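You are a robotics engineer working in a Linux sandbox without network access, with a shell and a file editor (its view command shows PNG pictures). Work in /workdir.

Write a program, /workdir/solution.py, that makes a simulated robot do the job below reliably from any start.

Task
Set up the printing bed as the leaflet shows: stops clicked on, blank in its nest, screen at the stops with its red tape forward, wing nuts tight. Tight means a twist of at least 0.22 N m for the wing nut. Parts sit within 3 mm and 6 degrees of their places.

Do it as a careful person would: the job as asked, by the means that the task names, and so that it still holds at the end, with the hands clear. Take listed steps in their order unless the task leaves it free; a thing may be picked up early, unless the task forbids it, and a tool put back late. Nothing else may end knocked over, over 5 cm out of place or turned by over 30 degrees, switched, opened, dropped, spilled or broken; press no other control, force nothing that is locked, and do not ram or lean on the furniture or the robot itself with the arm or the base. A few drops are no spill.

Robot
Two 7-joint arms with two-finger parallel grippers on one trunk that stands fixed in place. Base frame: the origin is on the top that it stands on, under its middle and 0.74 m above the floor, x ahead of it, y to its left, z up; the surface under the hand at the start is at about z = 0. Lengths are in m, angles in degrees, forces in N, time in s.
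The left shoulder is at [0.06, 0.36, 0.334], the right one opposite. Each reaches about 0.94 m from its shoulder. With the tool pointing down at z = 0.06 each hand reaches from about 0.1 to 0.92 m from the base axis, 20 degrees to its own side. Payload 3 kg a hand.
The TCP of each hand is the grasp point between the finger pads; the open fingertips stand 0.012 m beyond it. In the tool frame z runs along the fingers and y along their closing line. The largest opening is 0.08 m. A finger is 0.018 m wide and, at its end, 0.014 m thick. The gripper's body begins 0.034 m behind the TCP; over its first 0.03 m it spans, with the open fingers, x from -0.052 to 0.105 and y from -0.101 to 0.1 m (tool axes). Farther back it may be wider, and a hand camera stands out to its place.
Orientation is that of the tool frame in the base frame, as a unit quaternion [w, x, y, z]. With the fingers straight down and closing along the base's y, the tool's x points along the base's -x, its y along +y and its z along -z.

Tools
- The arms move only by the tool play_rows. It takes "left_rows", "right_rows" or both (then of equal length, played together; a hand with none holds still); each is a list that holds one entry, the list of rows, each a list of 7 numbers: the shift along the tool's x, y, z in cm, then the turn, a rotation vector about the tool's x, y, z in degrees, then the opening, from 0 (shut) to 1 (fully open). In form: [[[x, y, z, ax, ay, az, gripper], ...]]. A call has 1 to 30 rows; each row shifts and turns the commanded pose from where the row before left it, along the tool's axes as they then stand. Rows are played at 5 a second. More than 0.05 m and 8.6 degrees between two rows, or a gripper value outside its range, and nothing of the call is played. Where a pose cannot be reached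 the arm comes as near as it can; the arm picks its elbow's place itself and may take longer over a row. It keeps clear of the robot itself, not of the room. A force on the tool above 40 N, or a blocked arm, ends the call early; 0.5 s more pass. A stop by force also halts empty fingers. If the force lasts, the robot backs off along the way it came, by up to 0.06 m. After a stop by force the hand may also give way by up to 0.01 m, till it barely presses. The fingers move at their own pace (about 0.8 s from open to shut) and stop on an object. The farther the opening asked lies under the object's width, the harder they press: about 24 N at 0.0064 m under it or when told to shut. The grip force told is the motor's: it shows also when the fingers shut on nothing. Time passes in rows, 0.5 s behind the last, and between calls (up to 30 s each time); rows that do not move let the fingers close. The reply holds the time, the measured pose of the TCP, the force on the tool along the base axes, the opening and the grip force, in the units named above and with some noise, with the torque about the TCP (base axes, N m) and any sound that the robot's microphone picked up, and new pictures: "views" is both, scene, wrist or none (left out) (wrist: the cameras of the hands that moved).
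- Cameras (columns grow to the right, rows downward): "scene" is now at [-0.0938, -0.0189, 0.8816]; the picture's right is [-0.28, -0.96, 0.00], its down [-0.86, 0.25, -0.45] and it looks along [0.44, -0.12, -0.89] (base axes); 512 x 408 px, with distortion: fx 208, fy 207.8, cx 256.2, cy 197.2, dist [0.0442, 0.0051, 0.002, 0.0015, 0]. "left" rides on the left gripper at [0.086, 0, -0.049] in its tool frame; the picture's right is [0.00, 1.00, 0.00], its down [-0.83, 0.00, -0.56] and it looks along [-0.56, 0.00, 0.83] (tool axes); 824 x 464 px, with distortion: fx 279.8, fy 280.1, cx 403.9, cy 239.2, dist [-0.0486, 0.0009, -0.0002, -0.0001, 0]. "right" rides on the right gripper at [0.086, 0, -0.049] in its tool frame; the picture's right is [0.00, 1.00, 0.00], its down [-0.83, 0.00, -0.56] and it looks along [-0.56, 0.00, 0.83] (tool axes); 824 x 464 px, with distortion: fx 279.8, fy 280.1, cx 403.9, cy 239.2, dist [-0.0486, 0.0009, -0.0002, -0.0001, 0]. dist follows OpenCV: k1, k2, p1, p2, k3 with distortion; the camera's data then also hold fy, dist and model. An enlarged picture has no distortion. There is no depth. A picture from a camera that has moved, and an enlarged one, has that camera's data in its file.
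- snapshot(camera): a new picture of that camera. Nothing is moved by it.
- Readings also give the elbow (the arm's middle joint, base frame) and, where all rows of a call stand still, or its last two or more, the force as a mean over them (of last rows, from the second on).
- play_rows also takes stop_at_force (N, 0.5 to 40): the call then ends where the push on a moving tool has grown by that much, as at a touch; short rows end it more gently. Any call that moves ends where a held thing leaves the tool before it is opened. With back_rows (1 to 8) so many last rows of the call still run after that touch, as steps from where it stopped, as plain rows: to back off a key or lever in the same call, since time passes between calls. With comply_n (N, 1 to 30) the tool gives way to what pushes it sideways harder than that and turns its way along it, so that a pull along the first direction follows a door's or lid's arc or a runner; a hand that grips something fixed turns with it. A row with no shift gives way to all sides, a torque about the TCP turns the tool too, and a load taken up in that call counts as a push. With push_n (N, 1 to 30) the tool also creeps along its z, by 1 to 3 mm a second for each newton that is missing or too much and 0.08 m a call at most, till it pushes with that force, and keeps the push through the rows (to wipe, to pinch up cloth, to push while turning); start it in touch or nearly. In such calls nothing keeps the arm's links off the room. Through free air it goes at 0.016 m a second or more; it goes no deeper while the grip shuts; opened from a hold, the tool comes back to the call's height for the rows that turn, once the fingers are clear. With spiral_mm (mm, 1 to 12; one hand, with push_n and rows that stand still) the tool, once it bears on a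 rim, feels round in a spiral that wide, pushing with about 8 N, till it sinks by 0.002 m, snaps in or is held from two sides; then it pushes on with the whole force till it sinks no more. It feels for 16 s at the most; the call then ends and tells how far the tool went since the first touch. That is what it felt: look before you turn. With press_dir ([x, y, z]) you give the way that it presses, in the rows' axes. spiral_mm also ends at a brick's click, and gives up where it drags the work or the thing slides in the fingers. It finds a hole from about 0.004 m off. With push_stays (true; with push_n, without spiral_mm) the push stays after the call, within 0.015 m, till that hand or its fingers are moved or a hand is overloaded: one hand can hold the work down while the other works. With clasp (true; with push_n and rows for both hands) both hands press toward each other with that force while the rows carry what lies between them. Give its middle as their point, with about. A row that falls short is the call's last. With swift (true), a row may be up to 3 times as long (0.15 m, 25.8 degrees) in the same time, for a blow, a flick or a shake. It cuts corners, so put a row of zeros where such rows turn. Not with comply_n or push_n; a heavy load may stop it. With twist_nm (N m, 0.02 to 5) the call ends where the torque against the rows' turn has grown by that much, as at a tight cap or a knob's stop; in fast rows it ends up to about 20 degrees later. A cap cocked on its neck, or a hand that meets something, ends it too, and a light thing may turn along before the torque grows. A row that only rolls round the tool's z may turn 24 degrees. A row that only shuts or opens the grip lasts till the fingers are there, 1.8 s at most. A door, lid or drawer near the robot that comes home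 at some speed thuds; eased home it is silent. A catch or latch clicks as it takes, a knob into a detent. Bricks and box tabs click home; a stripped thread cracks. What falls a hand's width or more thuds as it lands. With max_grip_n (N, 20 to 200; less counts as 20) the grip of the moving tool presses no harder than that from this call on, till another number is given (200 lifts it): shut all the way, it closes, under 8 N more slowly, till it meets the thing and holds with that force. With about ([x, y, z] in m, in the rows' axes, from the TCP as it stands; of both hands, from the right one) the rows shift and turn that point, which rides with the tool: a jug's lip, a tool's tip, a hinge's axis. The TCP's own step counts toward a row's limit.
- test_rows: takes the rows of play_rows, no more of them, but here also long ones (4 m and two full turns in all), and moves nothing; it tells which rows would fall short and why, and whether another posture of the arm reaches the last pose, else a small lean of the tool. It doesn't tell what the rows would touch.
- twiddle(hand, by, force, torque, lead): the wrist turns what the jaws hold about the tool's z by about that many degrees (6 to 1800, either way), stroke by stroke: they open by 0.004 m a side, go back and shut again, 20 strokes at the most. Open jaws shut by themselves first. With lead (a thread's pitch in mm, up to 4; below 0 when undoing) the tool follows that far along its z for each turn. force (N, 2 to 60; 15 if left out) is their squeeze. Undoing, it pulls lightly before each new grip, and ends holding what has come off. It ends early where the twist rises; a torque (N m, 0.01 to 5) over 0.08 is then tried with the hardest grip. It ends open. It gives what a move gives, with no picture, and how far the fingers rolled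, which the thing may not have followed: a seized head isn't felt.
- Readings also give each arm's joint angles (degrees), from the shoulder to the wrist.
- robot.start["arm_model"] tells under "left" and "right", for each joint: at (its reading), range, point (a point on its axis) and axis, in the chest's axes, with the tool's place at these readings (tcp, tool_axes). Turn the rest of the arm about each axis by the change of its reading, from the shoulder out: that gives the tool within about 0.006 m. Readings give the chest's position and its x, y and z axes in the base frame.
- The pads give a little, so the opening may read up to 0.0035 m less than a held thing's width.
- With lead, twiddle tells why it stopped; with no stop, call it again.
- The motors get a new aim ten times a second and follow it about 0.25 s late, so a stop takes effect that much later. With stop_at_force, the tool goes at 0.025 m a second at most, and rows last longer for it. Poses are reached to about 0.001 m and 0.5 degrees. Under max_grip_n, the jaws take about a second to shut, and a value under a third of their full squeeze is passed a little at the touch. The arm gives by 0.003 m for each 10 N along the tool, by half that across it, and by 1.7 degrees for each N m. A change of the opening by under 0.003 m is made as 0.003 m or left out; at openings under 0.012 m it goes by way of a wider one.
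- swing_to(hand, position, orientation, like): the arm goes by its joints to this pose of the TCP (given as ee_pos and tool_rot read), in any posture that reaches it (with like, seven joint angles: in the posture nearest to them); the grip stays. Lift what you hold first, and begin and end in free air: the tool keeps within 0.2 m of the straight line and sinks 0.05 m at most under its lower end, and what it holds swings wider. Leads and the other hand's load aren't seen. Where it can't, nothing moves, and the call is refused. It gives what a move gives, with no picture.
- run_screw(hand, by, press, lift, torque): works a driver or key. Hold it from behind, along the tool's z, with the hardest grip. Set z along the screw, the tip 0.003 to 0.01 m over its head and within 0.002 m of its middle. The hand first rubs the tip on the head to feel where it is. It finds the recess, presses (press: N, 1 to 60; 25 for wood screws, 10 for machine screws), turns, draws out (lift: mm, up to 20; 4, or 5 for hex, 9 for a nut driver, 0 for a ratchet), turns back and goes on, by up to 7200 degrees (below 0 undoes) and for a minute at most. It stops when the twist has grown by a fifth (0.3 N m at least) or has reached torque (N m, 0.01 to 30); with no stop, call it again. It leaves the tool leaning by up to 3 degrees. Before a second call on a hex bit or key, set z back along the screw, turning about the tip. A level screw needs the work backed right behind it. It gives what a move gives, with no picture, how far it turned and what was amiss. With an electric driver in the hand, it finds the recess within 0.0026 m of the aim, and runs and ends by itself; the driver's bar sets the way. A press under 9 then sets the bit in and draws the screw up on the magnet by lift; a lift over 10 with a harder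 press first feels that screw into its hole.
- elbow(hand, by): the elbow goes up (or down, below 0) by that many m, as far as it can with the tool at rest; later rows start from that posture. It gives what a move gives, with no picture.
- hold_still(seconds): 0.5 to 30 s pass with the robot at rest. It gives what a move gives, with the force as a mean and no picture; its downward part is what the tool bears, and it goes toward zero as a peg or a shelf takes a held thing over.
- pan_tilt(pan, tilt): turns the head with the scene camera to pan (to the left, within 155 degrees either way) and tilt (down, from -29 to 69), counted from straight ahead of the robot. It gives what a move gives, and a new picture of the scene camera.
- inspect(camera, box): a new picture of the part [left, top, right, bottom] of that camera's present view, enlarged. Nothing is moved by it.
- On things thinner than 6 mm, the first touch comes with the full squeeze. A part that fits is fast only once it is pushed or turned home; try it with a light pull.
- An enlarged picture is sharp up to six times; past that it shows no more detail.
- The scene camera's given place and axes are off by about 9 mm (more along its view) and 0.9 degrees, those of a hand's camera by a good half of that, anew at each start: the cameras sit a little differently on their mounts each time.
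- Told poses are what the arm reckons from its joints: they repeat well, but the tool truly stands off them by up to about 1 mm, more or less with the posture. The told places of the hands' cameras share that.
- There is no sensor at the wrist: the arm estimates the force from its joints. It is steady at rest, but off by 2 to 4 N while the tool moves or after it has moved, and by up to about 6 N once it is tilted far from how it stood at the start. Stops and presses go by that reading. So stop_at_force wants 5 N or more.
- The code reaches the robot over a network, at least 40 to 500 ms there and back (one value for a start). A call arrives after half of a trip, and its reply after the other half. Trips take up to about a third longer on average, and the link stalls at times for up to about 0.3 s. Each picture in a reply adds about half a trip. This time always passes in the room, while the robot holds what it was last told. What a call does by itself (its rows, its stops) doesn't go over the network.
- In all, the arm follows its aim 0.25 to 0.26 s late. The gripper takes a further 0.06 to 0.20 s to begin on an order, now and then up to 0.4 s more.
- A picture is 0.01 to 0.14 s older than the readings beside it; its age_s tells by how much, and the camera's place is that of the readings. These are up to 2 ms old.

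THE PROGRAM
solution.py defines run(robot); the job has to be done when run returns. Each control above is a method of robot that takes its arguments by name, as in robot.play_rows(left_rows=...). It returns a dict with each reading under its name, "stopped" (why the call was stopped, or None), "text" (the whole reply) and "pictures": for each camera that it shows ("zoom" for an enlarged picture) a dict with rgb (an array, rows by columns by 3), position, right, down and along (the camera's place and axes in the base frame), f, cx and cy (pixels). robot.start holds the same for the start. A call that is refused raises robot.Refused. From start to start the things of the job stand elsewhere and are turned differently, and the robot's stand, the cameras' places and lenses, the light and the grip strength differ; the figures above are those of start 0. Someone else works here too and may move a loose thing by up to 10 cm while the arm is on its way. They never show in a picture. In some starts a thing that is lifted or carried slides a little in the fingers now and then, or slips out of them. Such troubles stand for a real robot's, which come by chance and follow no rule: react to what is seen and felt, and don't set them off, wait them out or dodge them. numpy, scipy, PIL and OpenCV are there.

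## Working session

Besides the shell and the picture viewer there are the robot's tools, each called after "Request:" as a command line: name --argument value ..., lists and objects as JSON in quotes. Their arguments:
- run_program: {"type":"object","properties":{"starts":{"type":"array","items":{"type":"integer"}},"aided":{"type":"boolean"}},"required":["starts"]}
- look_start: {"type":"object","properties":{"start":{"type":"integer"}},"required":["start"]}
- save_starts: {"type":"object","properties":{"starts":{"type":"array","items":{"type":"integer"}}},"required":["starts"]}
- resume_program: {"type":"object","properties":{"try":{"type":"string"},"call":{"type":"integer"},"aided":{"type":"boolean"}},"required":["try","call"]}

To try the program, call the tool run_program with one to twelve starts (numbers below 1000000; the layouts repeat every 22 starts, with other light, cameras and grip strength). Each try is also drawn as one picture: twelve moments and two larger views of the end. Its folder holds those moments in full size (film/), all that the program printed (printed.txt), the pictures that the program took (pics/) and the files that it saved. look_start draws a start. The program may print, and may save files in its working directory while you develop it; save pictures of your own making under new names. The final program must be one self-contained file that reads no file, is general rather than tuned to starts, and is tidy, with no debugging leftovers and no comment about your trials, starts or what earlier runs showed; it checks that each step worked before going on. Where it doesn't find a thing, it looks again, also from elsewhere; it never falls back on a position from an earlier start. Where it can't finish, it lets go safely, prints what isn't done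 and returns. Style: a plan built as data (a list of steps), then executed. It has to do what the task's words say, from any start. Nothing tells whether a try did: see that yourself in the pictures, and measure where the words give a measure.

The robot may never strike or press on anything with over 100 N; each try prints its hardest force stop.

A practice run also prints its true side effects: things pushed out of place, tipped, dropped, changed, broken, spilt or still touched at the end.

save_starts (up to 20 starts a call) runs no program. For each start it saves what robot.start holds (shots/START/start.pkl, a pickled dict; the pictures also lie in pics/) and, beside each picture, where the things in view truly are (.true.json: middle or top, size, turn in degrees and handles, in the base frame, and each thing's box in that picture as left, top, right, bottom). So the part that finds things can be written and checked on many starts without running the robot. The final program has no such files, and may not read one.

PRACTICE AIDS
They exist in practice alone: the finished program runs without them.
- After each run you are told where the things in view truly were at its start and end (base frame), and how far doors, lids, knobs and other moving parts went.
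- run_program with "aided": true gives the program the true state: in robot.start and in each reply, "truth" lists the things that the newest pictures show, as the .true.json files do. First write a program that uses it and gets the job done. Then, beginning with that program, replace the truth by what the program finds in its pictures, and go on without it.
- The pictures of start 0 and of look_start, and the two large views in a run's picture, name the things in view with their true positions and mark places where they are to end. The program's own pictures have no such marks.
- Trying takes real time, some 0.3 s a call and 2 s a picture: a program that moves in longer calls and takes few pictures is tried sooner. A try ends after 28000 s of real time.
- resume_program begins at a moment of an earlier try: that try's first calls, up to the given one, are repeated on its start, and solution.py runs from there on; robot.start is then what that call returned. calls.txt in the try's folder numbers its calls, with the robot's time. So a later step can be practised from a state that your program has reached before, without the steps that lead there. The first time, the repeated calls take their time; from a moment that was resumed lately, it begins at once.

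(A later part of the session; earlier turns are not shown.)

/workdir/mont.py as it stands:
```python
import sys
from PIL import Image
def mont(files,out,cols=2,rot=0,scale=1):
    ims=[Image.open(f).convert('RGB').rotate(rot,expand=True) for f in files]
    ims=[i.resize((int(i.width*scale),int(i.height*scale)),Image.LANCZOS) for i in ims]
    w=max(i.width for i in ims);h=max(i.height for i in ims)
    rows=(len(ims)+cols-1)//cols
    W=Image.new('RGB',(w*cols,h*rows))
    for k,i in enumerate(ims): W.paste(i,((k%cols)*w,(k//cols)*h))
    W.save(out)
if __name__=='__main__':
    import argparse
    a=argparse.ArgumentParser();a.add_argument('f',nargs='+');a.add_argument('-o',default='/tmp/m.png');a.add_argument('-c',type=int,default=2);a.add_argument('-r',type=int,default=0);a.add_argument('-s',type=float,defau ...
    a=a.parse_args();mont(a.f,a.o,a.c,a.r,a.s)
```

View /tmp/m.png

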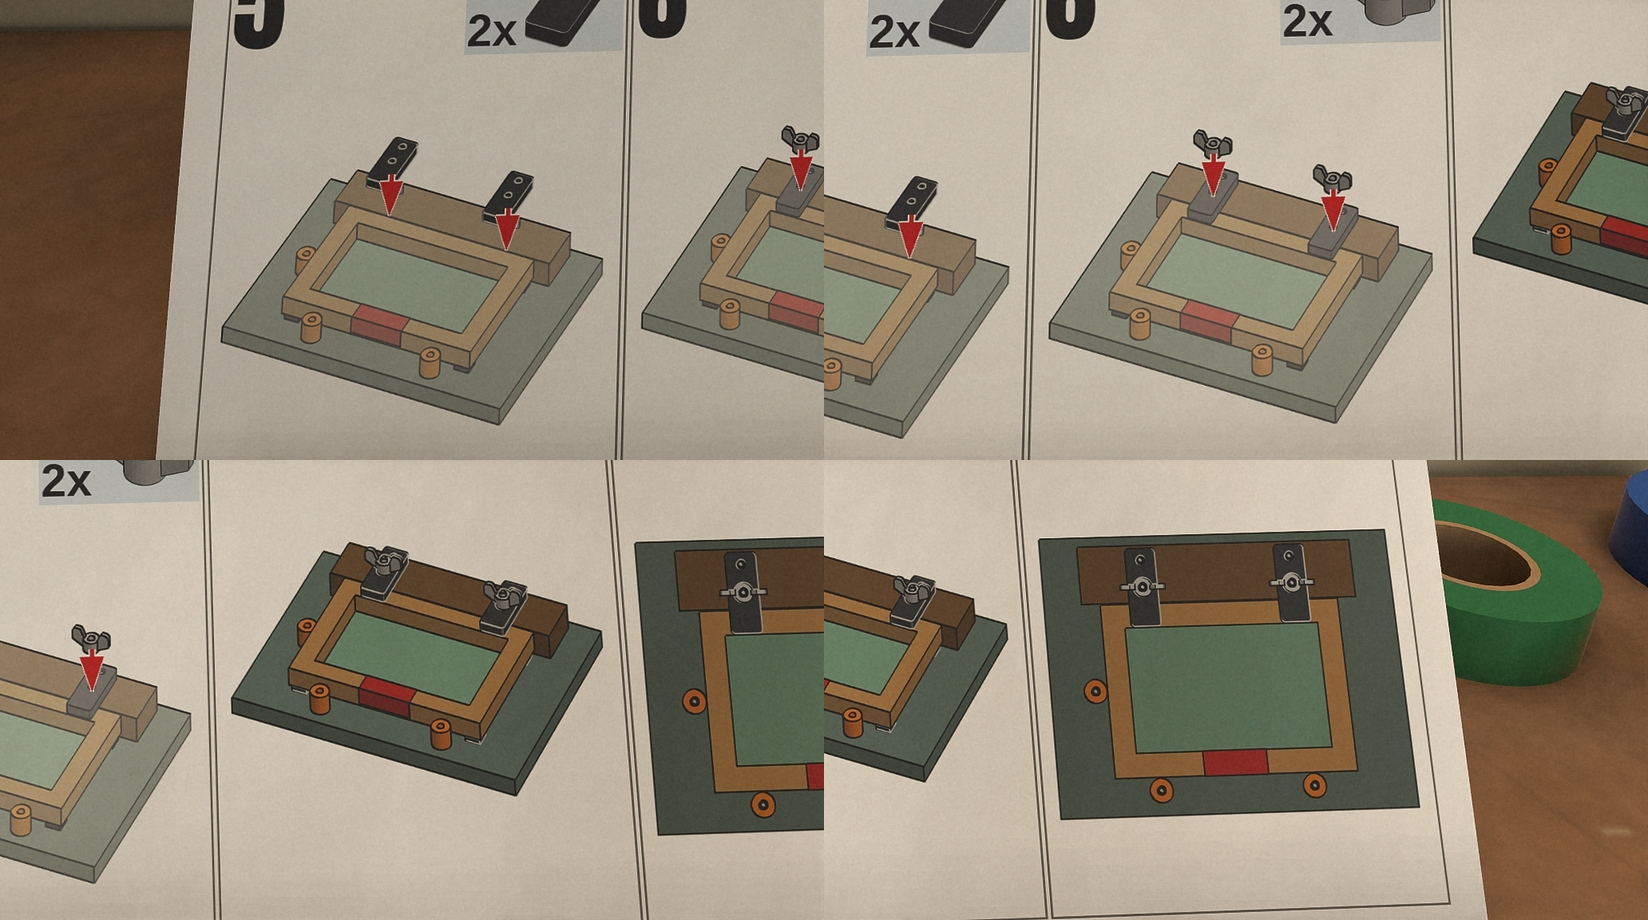

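```bash
cd /workdir; cat > solution.py <<'EOF'
import numpy as np
from scipy.spatial.transform import Rotation as Rot
from PIL import Image

def quat(R):
    x,y,z,w = Rot.from_matrix(R).as_quat(); return [float(w),float(x),float(y),float(z)]
def down(yaw, pitch=0):
    R0 = np.diag([-1.,1,-1])
    return Rot.from_euler('z',yaw,degrees=True).as_matrix() @ R0 @ Rot.from_euler('y',pitch,degrees=True).as_matrix()
def proj(p,P):
    d=np.array(P)-p['position']; z=d@p['along']
    return p['cx']+p['f']*(d@p['right'])/z, p['cy']+p['f']*(d@p['down'])/z, z

def run(robot):
    def zoom(p,P,size,cam='right'):
        u,v,z=proj(p,P); h=p['f']*size/z/2
        box=[max(0,int(u-h*1.6)),max(0,int(v-h)),min(824,int(u+h*1.6)),min(464,int(v+h))]
        try:
            r=robot.inspect(camera=cam, box=box); print(box,r['text'],r['pictures']['zoom']['rgb'].shape)
        except robot.Refused as e: print(box,e)
    def view(hand,P,yaw,pitch,dist,size):
        R=down(yaw,pitch)
        along=R@np.array([-0.563,0,0.8264]); 
        up=R@np.array([0.8264,0,0.563])
        d=along*np.cos(0.2)+up*np.sin(0.2)
        cam=np.array(P)-d*dist
        tcp=cam-R@np.array([0.086,0,-0.049])
        print('tcp',tcp)
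        try:
            robot.swing_to(hand=hand, position=[*tcp[:2].tolist(),0.17], orientation=quat(R))
            robot.swing_to(hand=hand, position=tcp.tolist(), orientation=quat(R))
        except robot.Refused as e:
            print(e); return
        p=robot.snapshot(camera=hand)['pictures'][hand]
        zoom(p,P,size,hand)
        robot.swing_to(hand=hand, position=[*tcp[:2].tolist(),0.17], orientation=quat(R))
    robot.swing_to(hand='left', position=[0.35,0.4,0.3], orientation=quat(down(0)))
    N=[0.298,-0.373,0.008]
    view('right',N,17,23,0.13,0.04)
    view('right',N,107,0,0.13,0.04)
    view('right',N,-73,0,0.13,0.04)
    view('right',N,17,-15,0.13,0.04)
    view('left',[0.355,0.099,0.01],0,0,0.13,0.04)
    view('left',[0.477,0.141,0.005],0,23,0.13,0.06)
    view('left',[0.248,0.138,0.01],27,-20,0.16,0.09)
    robot.swing_to(hand='left', position=[0.35,0.4,0.3], orientation=quat(down(0)))
    view('right',[0.43,-0.19,0.06],90,-15,0.13,0.05)
    view('right',[0.265,-0.19,0.025],0,-15,0.13,0.05)
EOF
```

```text
(no output)
```

Request:
run_program --starts '[0]'

```text
start 0: the program ran to its end; ended at 60 s after 43 calls; force stops 0; side effects: none; picture: runs/006_start0/film.png
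truly, at the start (base frame, m): printing bed middle [0.355, -0.13, 0.037], turned -90.0 degrees; sign blank middle [0.248, 0.138, 0.015], turned -63.0 degrees; printing screen middle [0.423, -0.454, 0.01], turned -95.0 degrees; clamp strap middle [0.163, -0.073, 0.005], turned -144.0 degrees; clamp strap middle [0.477, 0.141, 0.005], turned -77.0 degrees; register stop middle [0.221, 0.015, 0.01], turned -12.0 degrees; register stop middle [0.355, 0.099, 0.01], turned 99.0 degrees; register stop middle [0.482, 0.203, 0.01], turned -82.0 degrees; wing nut middle [0.202, -0.206, 0.008], turned -52.0 degrees; wing nut middle [0.298, -0.373, 0.008], turned 17.0 degrees; printing leaflet middle [0.655, -0.19, 0.133], turned -88.0 degrees; reflective tape roll middle [0.62, -0.55, 0.013], turned 180.0 degrees; reflective tape roll middle [0.7, -0.48, 0.013], turned 180.0 degrees; reflective tape roll middle [0.61, -0.67, 0.013], turned 180.0 degrees; reflective tape roll middle [0.72, -0.6, 0.013], turned 180.0 degrees
truly, at the end (base frame, m): printing bed middle [0.355, -0.13, 0.037], turned -90.0 degrees; sign blank middle [0.248, 0.138, 0.015], turned -63.0 degrees; printing screen middle [0.423, -0.454, 0.01], turned -95.0 degrees; clamp strap middle [0.163, -0.073, 0.005], turned -144.0 degrees; clamp strap middle [0.477, 0.141, 0.005], turned -77.0 degrees; register stop middle [0.221, 0.015, 0.01], turned -12.0 degrees; register stop middle [0.355, 0.099, 0.01], turned 99.0 degrees; register stop middle [0.482, 0.203, 0.01], turned -82.0 degrees; wing nut middle [0.202, -0.206, 0.008], turned -52.0 degrees; wing nut middle [0.298, -0.373, 0.008], turned 17.0 degrees; printing leaflet middle [0.655, -0.19, 0.133], turned -88.0 degrees
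tcp [ 0.35581559 -0.355324    0.05928553]
[334, 139, 474, 226] 5.24 times; it has an f, cx and cy of its own (460, 824, 3)
tcp [ 0.28758795 -0.33894372  0.07883112]
[335, 140, 475, 227] 5.24 times; it has an f, cx and cy of its own (460, 824, 3)
tcp [ 0.30841205 -0.40705628  0.07883112]
it found no way there; nothing moved
tcp [ 0.31336444 -0.36830262  0.08563477]
[334, 137, 475, 225] 5.18 times; it has an f, cx and cy of its own (460, 824, 3)
tcp [0.39061237 0.099      0.08083112]
[333, 140, 474, 228] 5.18 times; it has an f, cx and cy of its own (460, 824, 3)
tcp [0.53745728 0.141      0.05628553]
[297, 117, 508, 248] 3.46 times; it has an f, cx and cy of its own (460, 824, 3)
tcp [0.23806915 0.13293998 0.11074828]
[275, 103, 531, 263] 2.82 times; it has an f, cx and cy of its own (460, 824, 3)
tcp [ 0.43       -0.17393353  0.13763477]
[316, 128, 491, 238] 4.13 times; it has an f, cx and cy of its own (460, 824, 3)
tcp [ 0.28106647 -0.19        0.10263477]
[315, 125, 491, 235] 4.13 times; it has an f, cx and cy of its own (460, 824, 3)
```

```bash
cd /workdir; F=($(ls runs/006_start0/pics/*zoom.png)); python3 mont.py ${F[@]} -c 2 -r 180 -s 0.9
```

```text
(no output)
```

View /tmp/m.png

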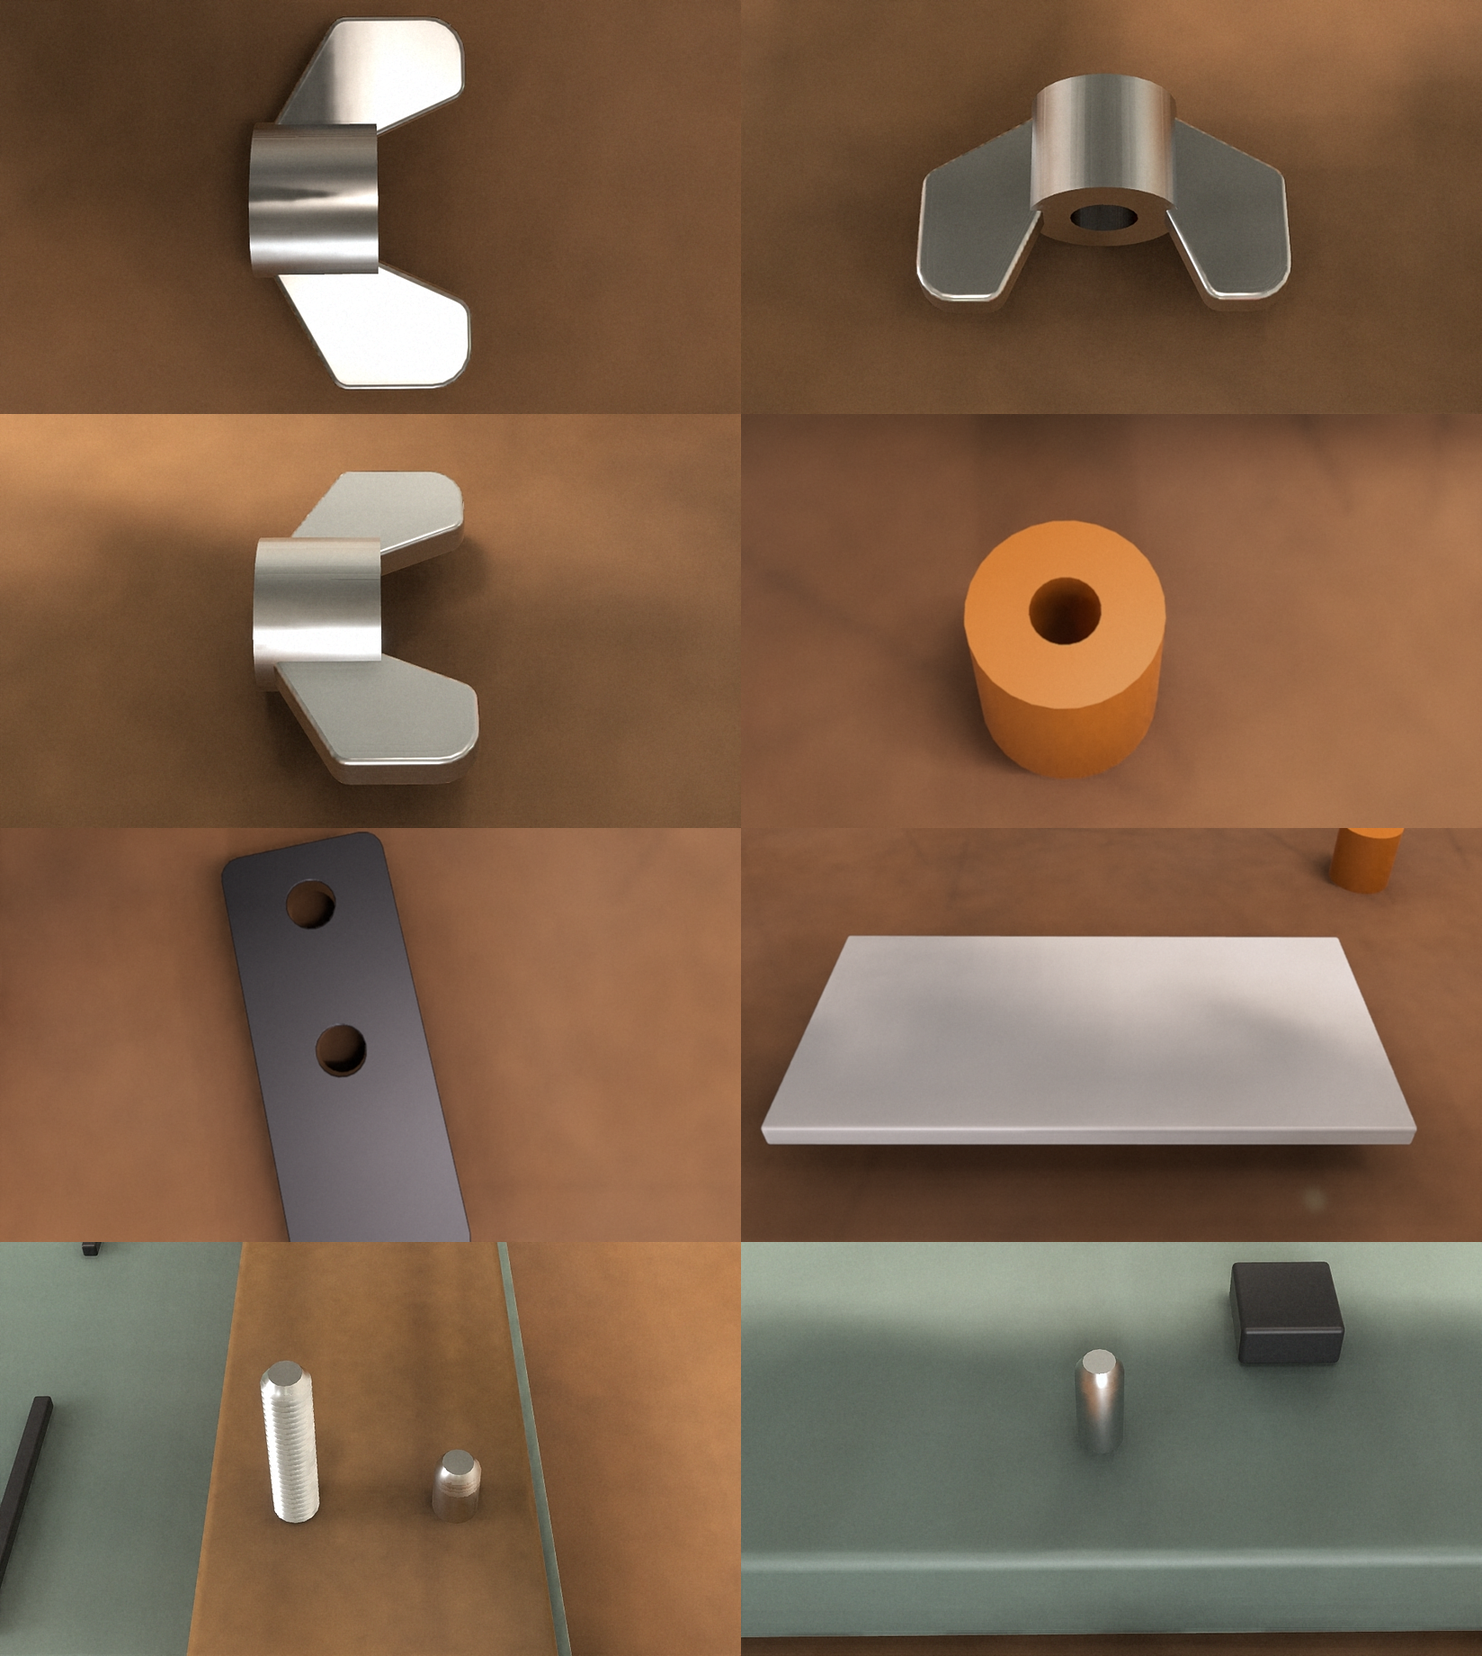

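```bash
cd /workdir; cat > solution.py <<'EOF'
import numpy as np, time
from scipy.spatial.transform import Rotation as Rot
from PIL import Image

def quat(R):
    x,y,z,w = Rot.from_matrix(R).as_quat(); return [float(w),float(x),float(y),float(z)]
def down(yaw, pitch=0):
    R0 = np.diag([-1.,1,-1])
    return Rot.from_euler('z',yaw,degrees=True).as_matrix() @ R0 @ Rot.from_euler('y',pitch,degrees=True).as_matrix()

def run(robot):
    robot.swing_to(hand='left', position=[0.35,0.25,0.25], orientation=quat(down(0)))
    # right camera looks along +y at the left hand
    robot.swing_to(hand='right', position=[0.33,-0.12,0.33], orientation=quat(down(90,-55)))
    r=robot.snapshot(camera='right'); print(r['text']); print([k for k in r])
    robot.inspect(camera='right', box=[250,100,560,330])
    robot.swing_to(hand='left', position=[0.35,0.25,0.25], orientation=quat(down(90)))
    robot.inspect(camera='right', box=[250,100,560,330])
    r=robot.swing_to(hand='right', position=[0.35,-0.35,0.2], orientation=quat(down(0,0)))
    for rows in ([[10,0,0,0,0,0,1],[7,0,18,0,0,0,1]], [[0,0,0,0,0,170,1]],[[0,0,0,0,0,-170,1]],[[5,0,10,0,45,0,1],[0,0,0,0,-70,0,1]]):
        t=time.time(); r=robot.test_rows(right_rows=[rows]); print(time.time()-t, {k:v for k,v in r.items() if k!='pictures'})
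    t=time.time(); r=robot.play_rows(right_rows=[[[0,0,1,0,0,0,0.5]]*5+[[0,0,0,0,0,0,0.5]]*3]); print(time.time()-t,{k:v for k,v in r.items() if k!='pictures'}, list(r['pictures']))
    t=time.time(); r=robot.play_rows(right_rows=[[[0,0,-1,0,0,0,0.5]]*5], views='none'); print(time.time()-t, list(r['pictures']))
    t=time.time(); r=robot.hold_still(seconds=1); print(time.time()-t,r['text'])
    t=time.time(); r=robot.snapshot(camera='right'); print(time.time()-t)
    t=time.time(); r=robot.inspect(camera='right', box=[250,100,560,330]); print(time.time()-t)
    t=time.time(); r=robot.inspect(camera='right', box=[250,100,300,330]); print(time.time()-t, r['pictures']['zoom']['rgb'].shape)
EOF
```

```text
(no output)
```

Request:
run_program --starts '[0]'

```text
start 0: the program ran to its end; ended at 19 s after 17 calls; force stops 0; side effects: none; picture: runs/007_start0/film.png
truly, at the start (base frame, m): printing bed middle [0.355, -0.13, 0.037], turned -90.0 degrees; sign blank middle [0.248, 0.138, 0.015], turned -63.0 degrees; printing screen middle [0.423, -0.454, 0.01], turned -95.0 degrees; clamp strap middle [0.163, -0.073, 0.005], turned -144.0 degrees; clamp strap middle [0.477, 0.141, 0.005], turned -77.0 degrees; register stop middle [0.221, 0.015, 0.01], turned -12.0 degrees; register stop middle [0.355, 0.099, 0.01], turned 99.0 degrees; register stop middle [0.482, 0.203, 0.01], turned -82.0 degrees; wing nut middle [0.202, -0.206, 0.008], turned -52.0 degrees; wing nut middle [0.298, -0.373, 0.008], turned 17.0 degrees; printing leaflet middle [0.655, -0.19, 0.133], turned -88.0 degrees; reflective tape roll middle [0.62, -0.55, 0.013], turned 180.0 degrees; reflective tape roll middle [0.7, -0.48, 0.013], turned 180.0 degrees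; reflective tape roll middle [0.61, -0.67, 0.013], turned 180.0 degrees; reflective tape roll middle [0.72, -0.6, 0.013], turned 180.0 degrees
truly, at the end (base frame, m): printing bed middle [0.355, -0.13, 0.037], turned -90.0 degrees; sign blank middle [0.248, 0.138, 0.015], turned -63.0 degrees; printing screen middle [0.423, -0.454, 0.01], turned -95.0 degrees; clamp strap middle [0.163, -0.073, 0.005], turned -144.0 degrees; clamp strap middle [0.477, 0.141, 0.005], turned -77.0 degrees; register stop middle [0.221, 0.015, 0.01], turned -12.0 degrees; register stop middle [0.355, 0.099, 0.01], turned 99.0 degrees; register stop middle [0.482, 0.203, 0.01], turned -82.0 degrees; wing nut middle [0.202, -0.206, 0.008], turned -52.0 degrees; wing nut middle [0.298, -0.373, 0.008], turned 17.0 degrees; printing leaflet middle [0.655, -0.19, 0.133], turned -88.0 degrees; reflective tape roll middle [0.62, -0.55, 0.013], turned 180.0 degrees
.4621]\nright_ee_pos: [0.3494, -0.3496, 0.1503]\nright_tool_rot: [-0.001, 0.001, 1.0, 0.0]\nright_wrist_force: [0.7, -1.8, 0.7]\nright_mean force: [0.7, -1.7, 0.83]\nright_wrist_torque: [0.0, -0.02, 0.09]\nright_gripper_width: 0.04\nright_finger_force: 0.1\nright_joint angles: [-50.6, -46.6, 69.7, 170.5, 62.1, 50.6, -39.0]\nright_elbow: [-0.0142, -0.1492, 0.5719]\nright joints allow a turn about the tool's z of: [110.0, -180.0]\nchest position: [-0.0, 0.0001, 0.3341]\nchest axes: [[1.0, 0.0, 0.0], [0.0, 1.0, 0.0], [0.0, 0.0, 1.0]]\nhead pan, tilt: [-16.0, 63.1]", 'time_s': 14.8, 'left_ee_pos': [0.3501, 0.2501, 0.2507], 'left_tool_rot': [0.001, -0.706, 0.708, 0.001], 'left_wrist_force': [-0.7, 0.1, 1.4], 'left_mean force': [-0.71, 0.17, 1.34], 'left_wrist_torque': [0.02, -0.04, 0.08], 'left_gripper_width': 0.08, 'left_finger_force':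 0.1, 'left_joint angles': [-41.7, -73.3, 61.6, 161.2, 58.1, 82.7, 64.7], 'left_elbow': [-0.1101, 0.1121, 0.4621], 'right_ee_pos': [0.3494, -0.3496, 0.1503], 'right_tool_rot': [-0.001, 0.001, 1.0, 0.0], 'right_wrist_force': [0.7, -1.8, 0.7], 'right_mean force': [0.7, -1.7, 0.83], 'right_wrist_torque': [0.0, -0.02, 0.09], 'right_gripper_width': 0.04, 'right_finger_force': 0.1, 'right_joint angles': [-50.6, -46.6, 69.7, 170.5, 62.1, 50.6, -39.0], 'right_elbow': [-0.0142, -0.1492, 0.5719], "right joints allow a turn about the tool's z of": [110.0, -180.0], 'chest position': [-0.0, 0.0001, 0.3341], 'chest axes': [[1.0, 0.0, 0.0], [0.0, 1.0, 0.0], [0.0, 0.0, 1.0]], 'head pan, tilt': [-16.0, 63.1]} []
1.1721794605255127 []
1.0787339210510254 time_s: 18.1
left_ee_pos: [0.3501, 0.2501, 0.2507]
left_tool_rot: [0.001, -0.706, 0.708, 0.001]
left_wrist_force: [-0.7, 0.1, 1.3]
left_mean force: [-0.7, 0.14, 1.34]
left_wrist_torque: [0.03, -0.04, 0.08]
left_gripper_width: 0.08
left_finger_force: 0.1
left_joint angles: [-41.7, -73.3, 61.6, 161.2, 58.1, 82.7, 64.7]
left_elbow: [-0.1101, 0.1121, 0.4621]
right_ee_pos: [0.3501, -0.3497, 0.2]
right_tool_rot: [-0.001, 0.001, 1.0, 0.0]
right_wrist_force: [0.7, -2.2, -1.9]
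right_mean force: [0.74, -2.17, -1.68]
right_wrist_torque: [0.34, 0.09, 0.03]
right_gripper_width: 0.04
right_finger_force: 0.0
right_joint angles: [-46.5, -55.5, 59.2, 169.3, 53.7, 61.5, -36.0]
right_elbow: [-0.0509, -0.1401, 0.5484]
chest position: [-0.0, 0.0001, 0.3341]
chest axes: [[1.0, 0.0, 0.0], [0.0, 1.0, 0.0], [0.0, 0.0, 1.0]]
head pan, tilt: [-16.0, 63.1]
2.5776615142822266
1.8833184242248535
1.839691400527954 (460, 824, 3)
```

```bash
cd /workdir; cut -c1-700 runs/007_start0/printed.txt | sed -n 1,30p | grep -v -E '^(left|chest|head)' | cut -c1-600; F=($(ls runs/007_start0/pics/*zoom.png)); python3 mont.py ${F[0]} ${F[1]} -c 2 -r 180
```

```text
taken
['stopped', 'text', 'taken', 'pictures']
0.970524787902832 {'stopped': None, 'text': "right hand would fall short: row 1, 2 (row 1: the arm would meet the robot's body; short by 0.069 m and 0.0 degrees; no clear posture reaches the last pose from here)", 'right hand would fall short': "row 1, 2 (row 1: the arm would meet the robot's body; short by 0.069 m and 0.0 degrees; no clear posture reaches the last pose from here)"}
0.7368044853210449 {'stopped': None, 'text': "right hand would fall short: row 1 (row 1: the arm would meet the robot's body; short by 0.0 m and 11.0 degrees; another posture of the arm reaches the last pose)", 'right hand would fall short': "row 1 (row 1: the arm would meet the robot's body; short by 0.0 m and 11.0 degrees; another posture of the arm reaches the last pose)"}
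0.2762467861175537 {'stopped': None, 'text': 'every row is in reach', 'every row is in reach': ''}
0.43910956382751465 {'stopped': None, 'text': 'right hand would fall short: row 2 (row 2: joint 4 at its end (1 is at the shoulder); short by 0.0 m and 31.0 degrees; another posture of the arm reaches the last pose)', 'right hand would fall short': 'row 2 (row 2: joint 4 at its end (1 is at the shoulder); short by 0.0 m and 31.0 degrees; another posture of the arm reaches the last pose)'}
1.2820758819580078 {'stopped': None, 'text': "time_s: 14.8\nleft_ee_pos: [0.3501, 0.2501, 0.2507]\nleft_tool_rot: [0.001, -0.706, 0.708, 0.001]\nleft_wrist_force: [-0.7, 0.1, 1.4]\nleft_mean force: [-0.71, 0.17, 1.34]\nleft_wrist_torque: [0.02, -0.04, 0.08]\nleft_gripper_width: 0.08\nleft_finger_force: 0.1\nleft_joint angles: [-41.7, -73.3, 61.6, 161.2, 58.1, 82.7, 64.7]\nleft_elbow: [-0.1101, 0.1121, 0.4621]\nright_ee_pos: [0.3494, -0.3496, 0.1503]\nright_tool_rot: [-0.001, 0.001, 1.0, 0.0]\nright_wrist_force: [0.7, -1.8, 0.7]\nright_mean force: [0.7, -1.7, 0.83]\nright_wrist_torque: [0.0, -0
1.1721794605255127 []
1.0787339210510254 time_s: 18.1
right_ee_pos: [0.3501, -0.3497, 0.2]
right_tool_rot: [-0.001, 0.001, 1.0, 0.0]
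right_wrist_force: [0.7, -2.2, -1.9]
right_mean force: [0.74, -2.17, -1.68]
right_wrist_torque: [0.34, 0.09, 0.03]
right_gripper_width: 0.04
right_finger_force: 0.0
right_joint angles: [-46.5, -55.5, 59.2, 169.3, 53.7, 61.5, -36.0]
right_elbow: [-0.0509, -0.1401, 0.5484]
```

View /tmp/m.png

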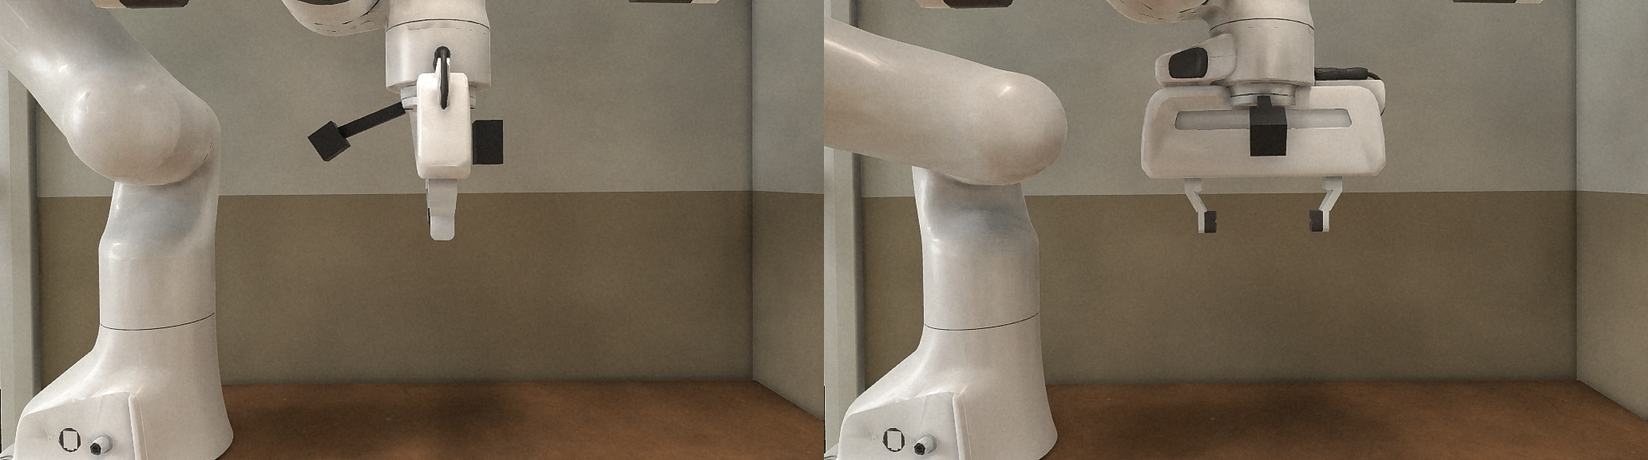

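```bash
cd /workdir; python3 -c "
import pickle,numpy as np
np.set_printoptions(precision=4,suppress=True,linewidth=200)
for s in range(0,22,3):
    d=pickle.load(open(f'shots/{s}/start.pkl','rb'))
    for h in ('left','right'):
        p=d['pictures'][h]; R=np.array(d['arm_model'][h]['tool_axes']).T
        print(s,h,R.T@(p['position']-np.array(d[h+'_ee_pos'])),R.T@p['right'],R.T@p['along'],p['f'],p['fy'],p['cx'],p['cy'],p['dist'],p['rgb'].shape)
"
cat > solution.py <<'EOF'
import numpy as np, time, pickle
from scipy.spatial.transform import Rotation as Rot

def quat(R):
    x,y,z,w = Rot.from_matrix(R).as_quat(); return [float(w),float(x),float(y),float(z)]
def down(yaw, pitch=0):
    R0 = np.diag([-1.,1,-1])
    return Rot.from_euler('z',yaw,degrees=True).as_matrix() @ R0 @ Rot.from_euler('y',pitch,degrees=True).as_matrix()

def run(robot):
    out=[]
    robot.swing_to(hand='right', position=[0.42,-0.5,0.35], orientation=quat(down(0,30)))
    for yaw,pitch,xy,z in [(0,15,(0.37,-0.13),0.17),(-90,15,(0.355,-0.145),0.17),(-180,15,(0.34,-0.13),0.17),(-90,-15,(0.355,-0.05),0.15),(0,-15,(0.28,-0.13),0.15),(60,15,(0.36,-0.12),0.17)]:
        r=robot.swing_to(hand='left', position=[*xy,z], orientation=quat(down(yaw,pitch)))
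        print(r['left_joint angles'],r['left_ee_pos'])
        out.append(robot.snapshot(camera='left'))
        for box in ([130,0,430,170],[390,0,690,170],[130,160,430,330],[390,160,690,330]):
            out.append(robot.inspect(camera='left', box=box))
    robot.play_rows(left_rows=[[[0,0,0,0,0,0,0.3]]])
    out.append(robot.inspect(camera='left', box=[300,300,510,420]))
    robot.swing_to(hand='left', position=[0.3,0.0,0.25], orientation=quat(down(-180,-10)))
    out.append(robot.snapshot(camera='left'))
    pickle.dump(out,open('views.pkl','wb'))
EOF
```

```text
0 left [ 0.0862  0.0004 -0.0487] [0.0002 1.     0.0007] [-0.563  -0.0004  0.8264] 279.8 280.1 403.9 239.2 [-0.0486  0.0009 -0.0002 -0.0001  0.    ] (464, 824, 3)
0 right [ 0.0858  0.0002 -0.0491] [0.0001 1.     0.0005] [-0.5629 -0.0003  0.8266] 279.8 280.1 403.9 239.2 [-0.0486  0.0009 -0.0002 -0.0001  0.    ] (464, 824, 3)
3 left [ 0.0863 -0.0006 -0.0484] [-0.0016  1.     -0.0006] [-0.5633 -0.0005  0.8262] 279.8 280.1 403.9 239.2 [-0.0486  0.0009 -0.0002 -0.0001  0.    ] (464, 824, 3)
3 right [ 0.0861 -0.0001 -0.0491] [-0.0015  1.     -0.0009] [-0.5633 -0.0001  0.8263] 279.8 280.1 403.9 239.2 [-0.0486  0.0009 -0.0002 -0.0001  0.    ] (464, 824, 3)
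6 left [ 0.0862 -0.0007 -0.0484] [ 0.0007  1.     -0.0001] [-0.5619  0.0003  0.8272] 279.8 280.1 403.9 239.2 [-0.0486  0.0009 -0.0002 -0.0001  0.    ] (464, 824, 3)
6 right [ 0.0861  0.0002 -0.049 ] [0.0008 1.     0.0001] [-0.5617  0.0004  0.8273] 279.8 280.1 403.9 239.2 [-0.0486  0.0009 -0.0002 -0.0001  0.    ] (464, 824, 3)
9 left [ 0.0862  0.0008 -0.0484] [-0.002   1.      0.0007] [-0.5617 -0.0017  0.8273] 279.8 280.1 403.9 239.2 [-0.0486  0.0009 -0.0002 -0.0001  0.    ] (464, 824, 3)
9 right [ 0.0858  0.0004 -0.0494] [-0.0018  1.      0.0007] [-0.5617 -0.0015  0.8273] 279.8 280.1 403.9 239.2 [-0.0486  0.0009 -0.0002 -0.0001  0.    ] (464, 824, 3)
12 left [ 0.0863 -0.0006 -0.0486] [-0.0002  1.     -0.0017] [-0.5608  0.0013  0.8279] 279.8 280.1 403.9 239.2 [-0.0486  0.0009 -0.0002 -0.0001  0.    ] (464, 824, 3)
12 right [ 0.0862  0.0002 -0.0492] [-0.0004  1.     -0.0016] [-0.561   0.001   0.8278] 279.8 280.1 403.9 239.2 [-0.0486  0.0009 -0.0002 -0.0001  0.    ] (464, 824, 3)
15 left [ 0.0831  0.0002 -0.0449] [0.0005 1.     0.0005] [-0.5617 -0.0001  0.8274] 279.8 280.1 403.9 239.2 [-0.0486  0.0009 -0.0002 -0.0001  0.    ] (464, 824, 3)
15 right [ 0.086  -0.0001 -0.0493] [0.0009 1.     0.0006] [-0.562   0.      0.8272] 279.8 280.1 403.9 239.2 [-0.0486  0.0009 -0.0002 -0.0001  0.    ] (464, 824, 3)
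18 left [ 0.0864  0.0003 -0.0488] [ 0.0013  1.     -0.0011] [-0.562   0.0017  0.8271] 279.8 280.1 403.9 239.2 [-0.0486  0.0009 -0.0002 -0.0001  0.    ] (464, 824, 3)
18 right [ 0.0857  0.0002 -0.0491] [ 0.001   1.     -0.0011] [-0.5617  0.0015  0.8274] 279.8 280.1 403.9 239.2 [-0.0486  0.0009 -0.0002 -0.0001  0.    ] (464, 824, 3)
21 left [ 0.0853 -0.0001 -0.0487] [-0.0008  1.      0.002 ] [-0.5616 -0.0021  0.8274] 279.8 280.1 403.9 239.2 [-0.0486  0.0009 -0.0002 -0.0001  0.    ] (464, 824, 3)
21 right [ 0.0861 -0.0005 -0.0492] [-0.001   1.      0.0016] [-0.5619 -0.0019  0.8271] 279.8 280.1 403.9 239.2 [-0.0486  0.0009 -0.0002 -0.0001  0.    ] (464, 824, 3)
```

Request:
run_program --starts '[0]'

```text
start 0: the program ran to its end; ended at 33 s after 41 calls; force stops 0; side effects: none; picture: runs/008_start0/film.png
truly, at the start (base frame, m): printing bed middle [0.355, -0.13, 0.037], turned -90.0 degrees; sign blank middle [0.248, 0.138, 0.015], turned -63.0 degrees; printing screen middle [0.423, -0.454, 0.01], turned -95.0 degrees; clamp strap middle [0.163, -0.073, 0.005], turned -144.0 degrees; clamp strap middle [0.477, 0.141, 0.005], turned -77.0 degrees; register stop middle [0.221, 0.015, 0.01], turned -12.0 degrees; register stop middle [0.355, 0.099, 0.01], turned 99.0 degrees; register stop middle [0.482, 0.203, 0.01], turned -82.0 degrees; wing nut middle [0.202, -0.206, 0.008], turned -52.0 degrees; wing nut middle [0.298, -0.373, 0.008], turned 17.0 degrees; printing leaflet middle [0.655, -0.19, 0.133], turned -88.0 degrees; reflective tape roll middle [0.62, -0.55, 0.013], turned 180.0 degrees; reflective tape roll middle [0.7, -0.48, 0.013], turned 180.0 degrees; reflective tape roll middle [0.61, -0.67, 0.013], turned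 180.0 degrees; reflective tape roll middle [0.72, -0.6, 0.013], turned 180.0 degrees
truly, at the end (base frame, m): printing bed middle [0.355, -0.13, 0.037], turned -90.0 degrees; sign blank middle [0.248, 0.138, 0.015], turned -63.0 degrees; printing screen middle [0.423, -0.454, 0.01], turned -95.0 degrees; clamp strap middle [0.163, -0.073, 0.005], turned -144.0 degrees; clamp strap middle [0.477, 0.141, 0.005], turned -77.0 degrees; register stop middle [0.221, 0.015, 0.01], turned -12.0 degrees; register stop middle [0.355, 0.099, 0.01], turned 99.0 degrees; register stop middle [0.482, 0.203, 0.01], turned -82.0 degrees; wing nut middle [0.202, -0.206, 0.008], turned -52.0 degrees; wing nut middle [0.298, -0.373, 0.008], turned 17.0 degrees; reflective tape roll middle [0.62, -0.55, 0.013], turned 180.0 degrees; reflective tape roll middle [0.61, -0.67, 0.013], turned 180.0 degrees; printing leaflet middle [0.655, -0.19, 0.133], turned -88.0 degrees; reflective tape roll middle [0.7, -0.48, 0.013], turned 180.0 degrees
[48.8, 21.7, 6.2, 113.1, 12.2, 54.8, 46.7] [0.3702, -0.1301, 0.1708]
[35.9, 27.4, 28.4, 107.2, -21.7, 63.8, -14.7] [0.3555, -0.1447, 0.1703]
[23.6, 18.4, 38.9, 126.5, -41.1, 38.9, -87.3] [0.3405, -0.1304, 0.1706]
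[4.4, 11.7, 47.5, 144.5, 2.8, 15.8, -42.1] [0.3548, -0.0503, 0.1503]
[96.6, 14.9, -28.6, 133.7, -14.7, 28.5, 81.6] [0.2802, -0.1301, 0.15]
[86.0, 16.9, -30.3, 126.4, 37.2, 37.8, 87.9] [0.3602, -0.1195, 0.1702]
```

```bash
cd /workdir; ls runs/008_start0 . ; python3 -c "
import pickle,glob
from PIL import Image
f=glob.glob('runs/008_start0/**/views.pkl',recursive=True)+glob.glob('views.pkl'); print(f)
o=pickle.load(open(f[0],'rb'))
print([list(r) for r in o[:2]])
ims=[list(r['pictures'].values())[0]['rgb'] for r in o]
for k,i in enumerate([0,10,20,30,31,1]): Image.fromarray(ims[i]).save(f'/tmp/v{k}.png')
"; python3 mont.py /tmp/v[0-5].png -c 2
```

```text
.:
mont.py
pics
runs
shots
solution.py
start0

runs/008_start0:
calls.txt
film
film.png
pics
printed.txt
solution.py
views.pkl
['runs/008_start0/views.pkl']
[['stopped', 'text', 'taken', 'pictures'], ['stopped', 'text', '2.36 times; it has an f, cx and cy of its own', 'pictures']]
```

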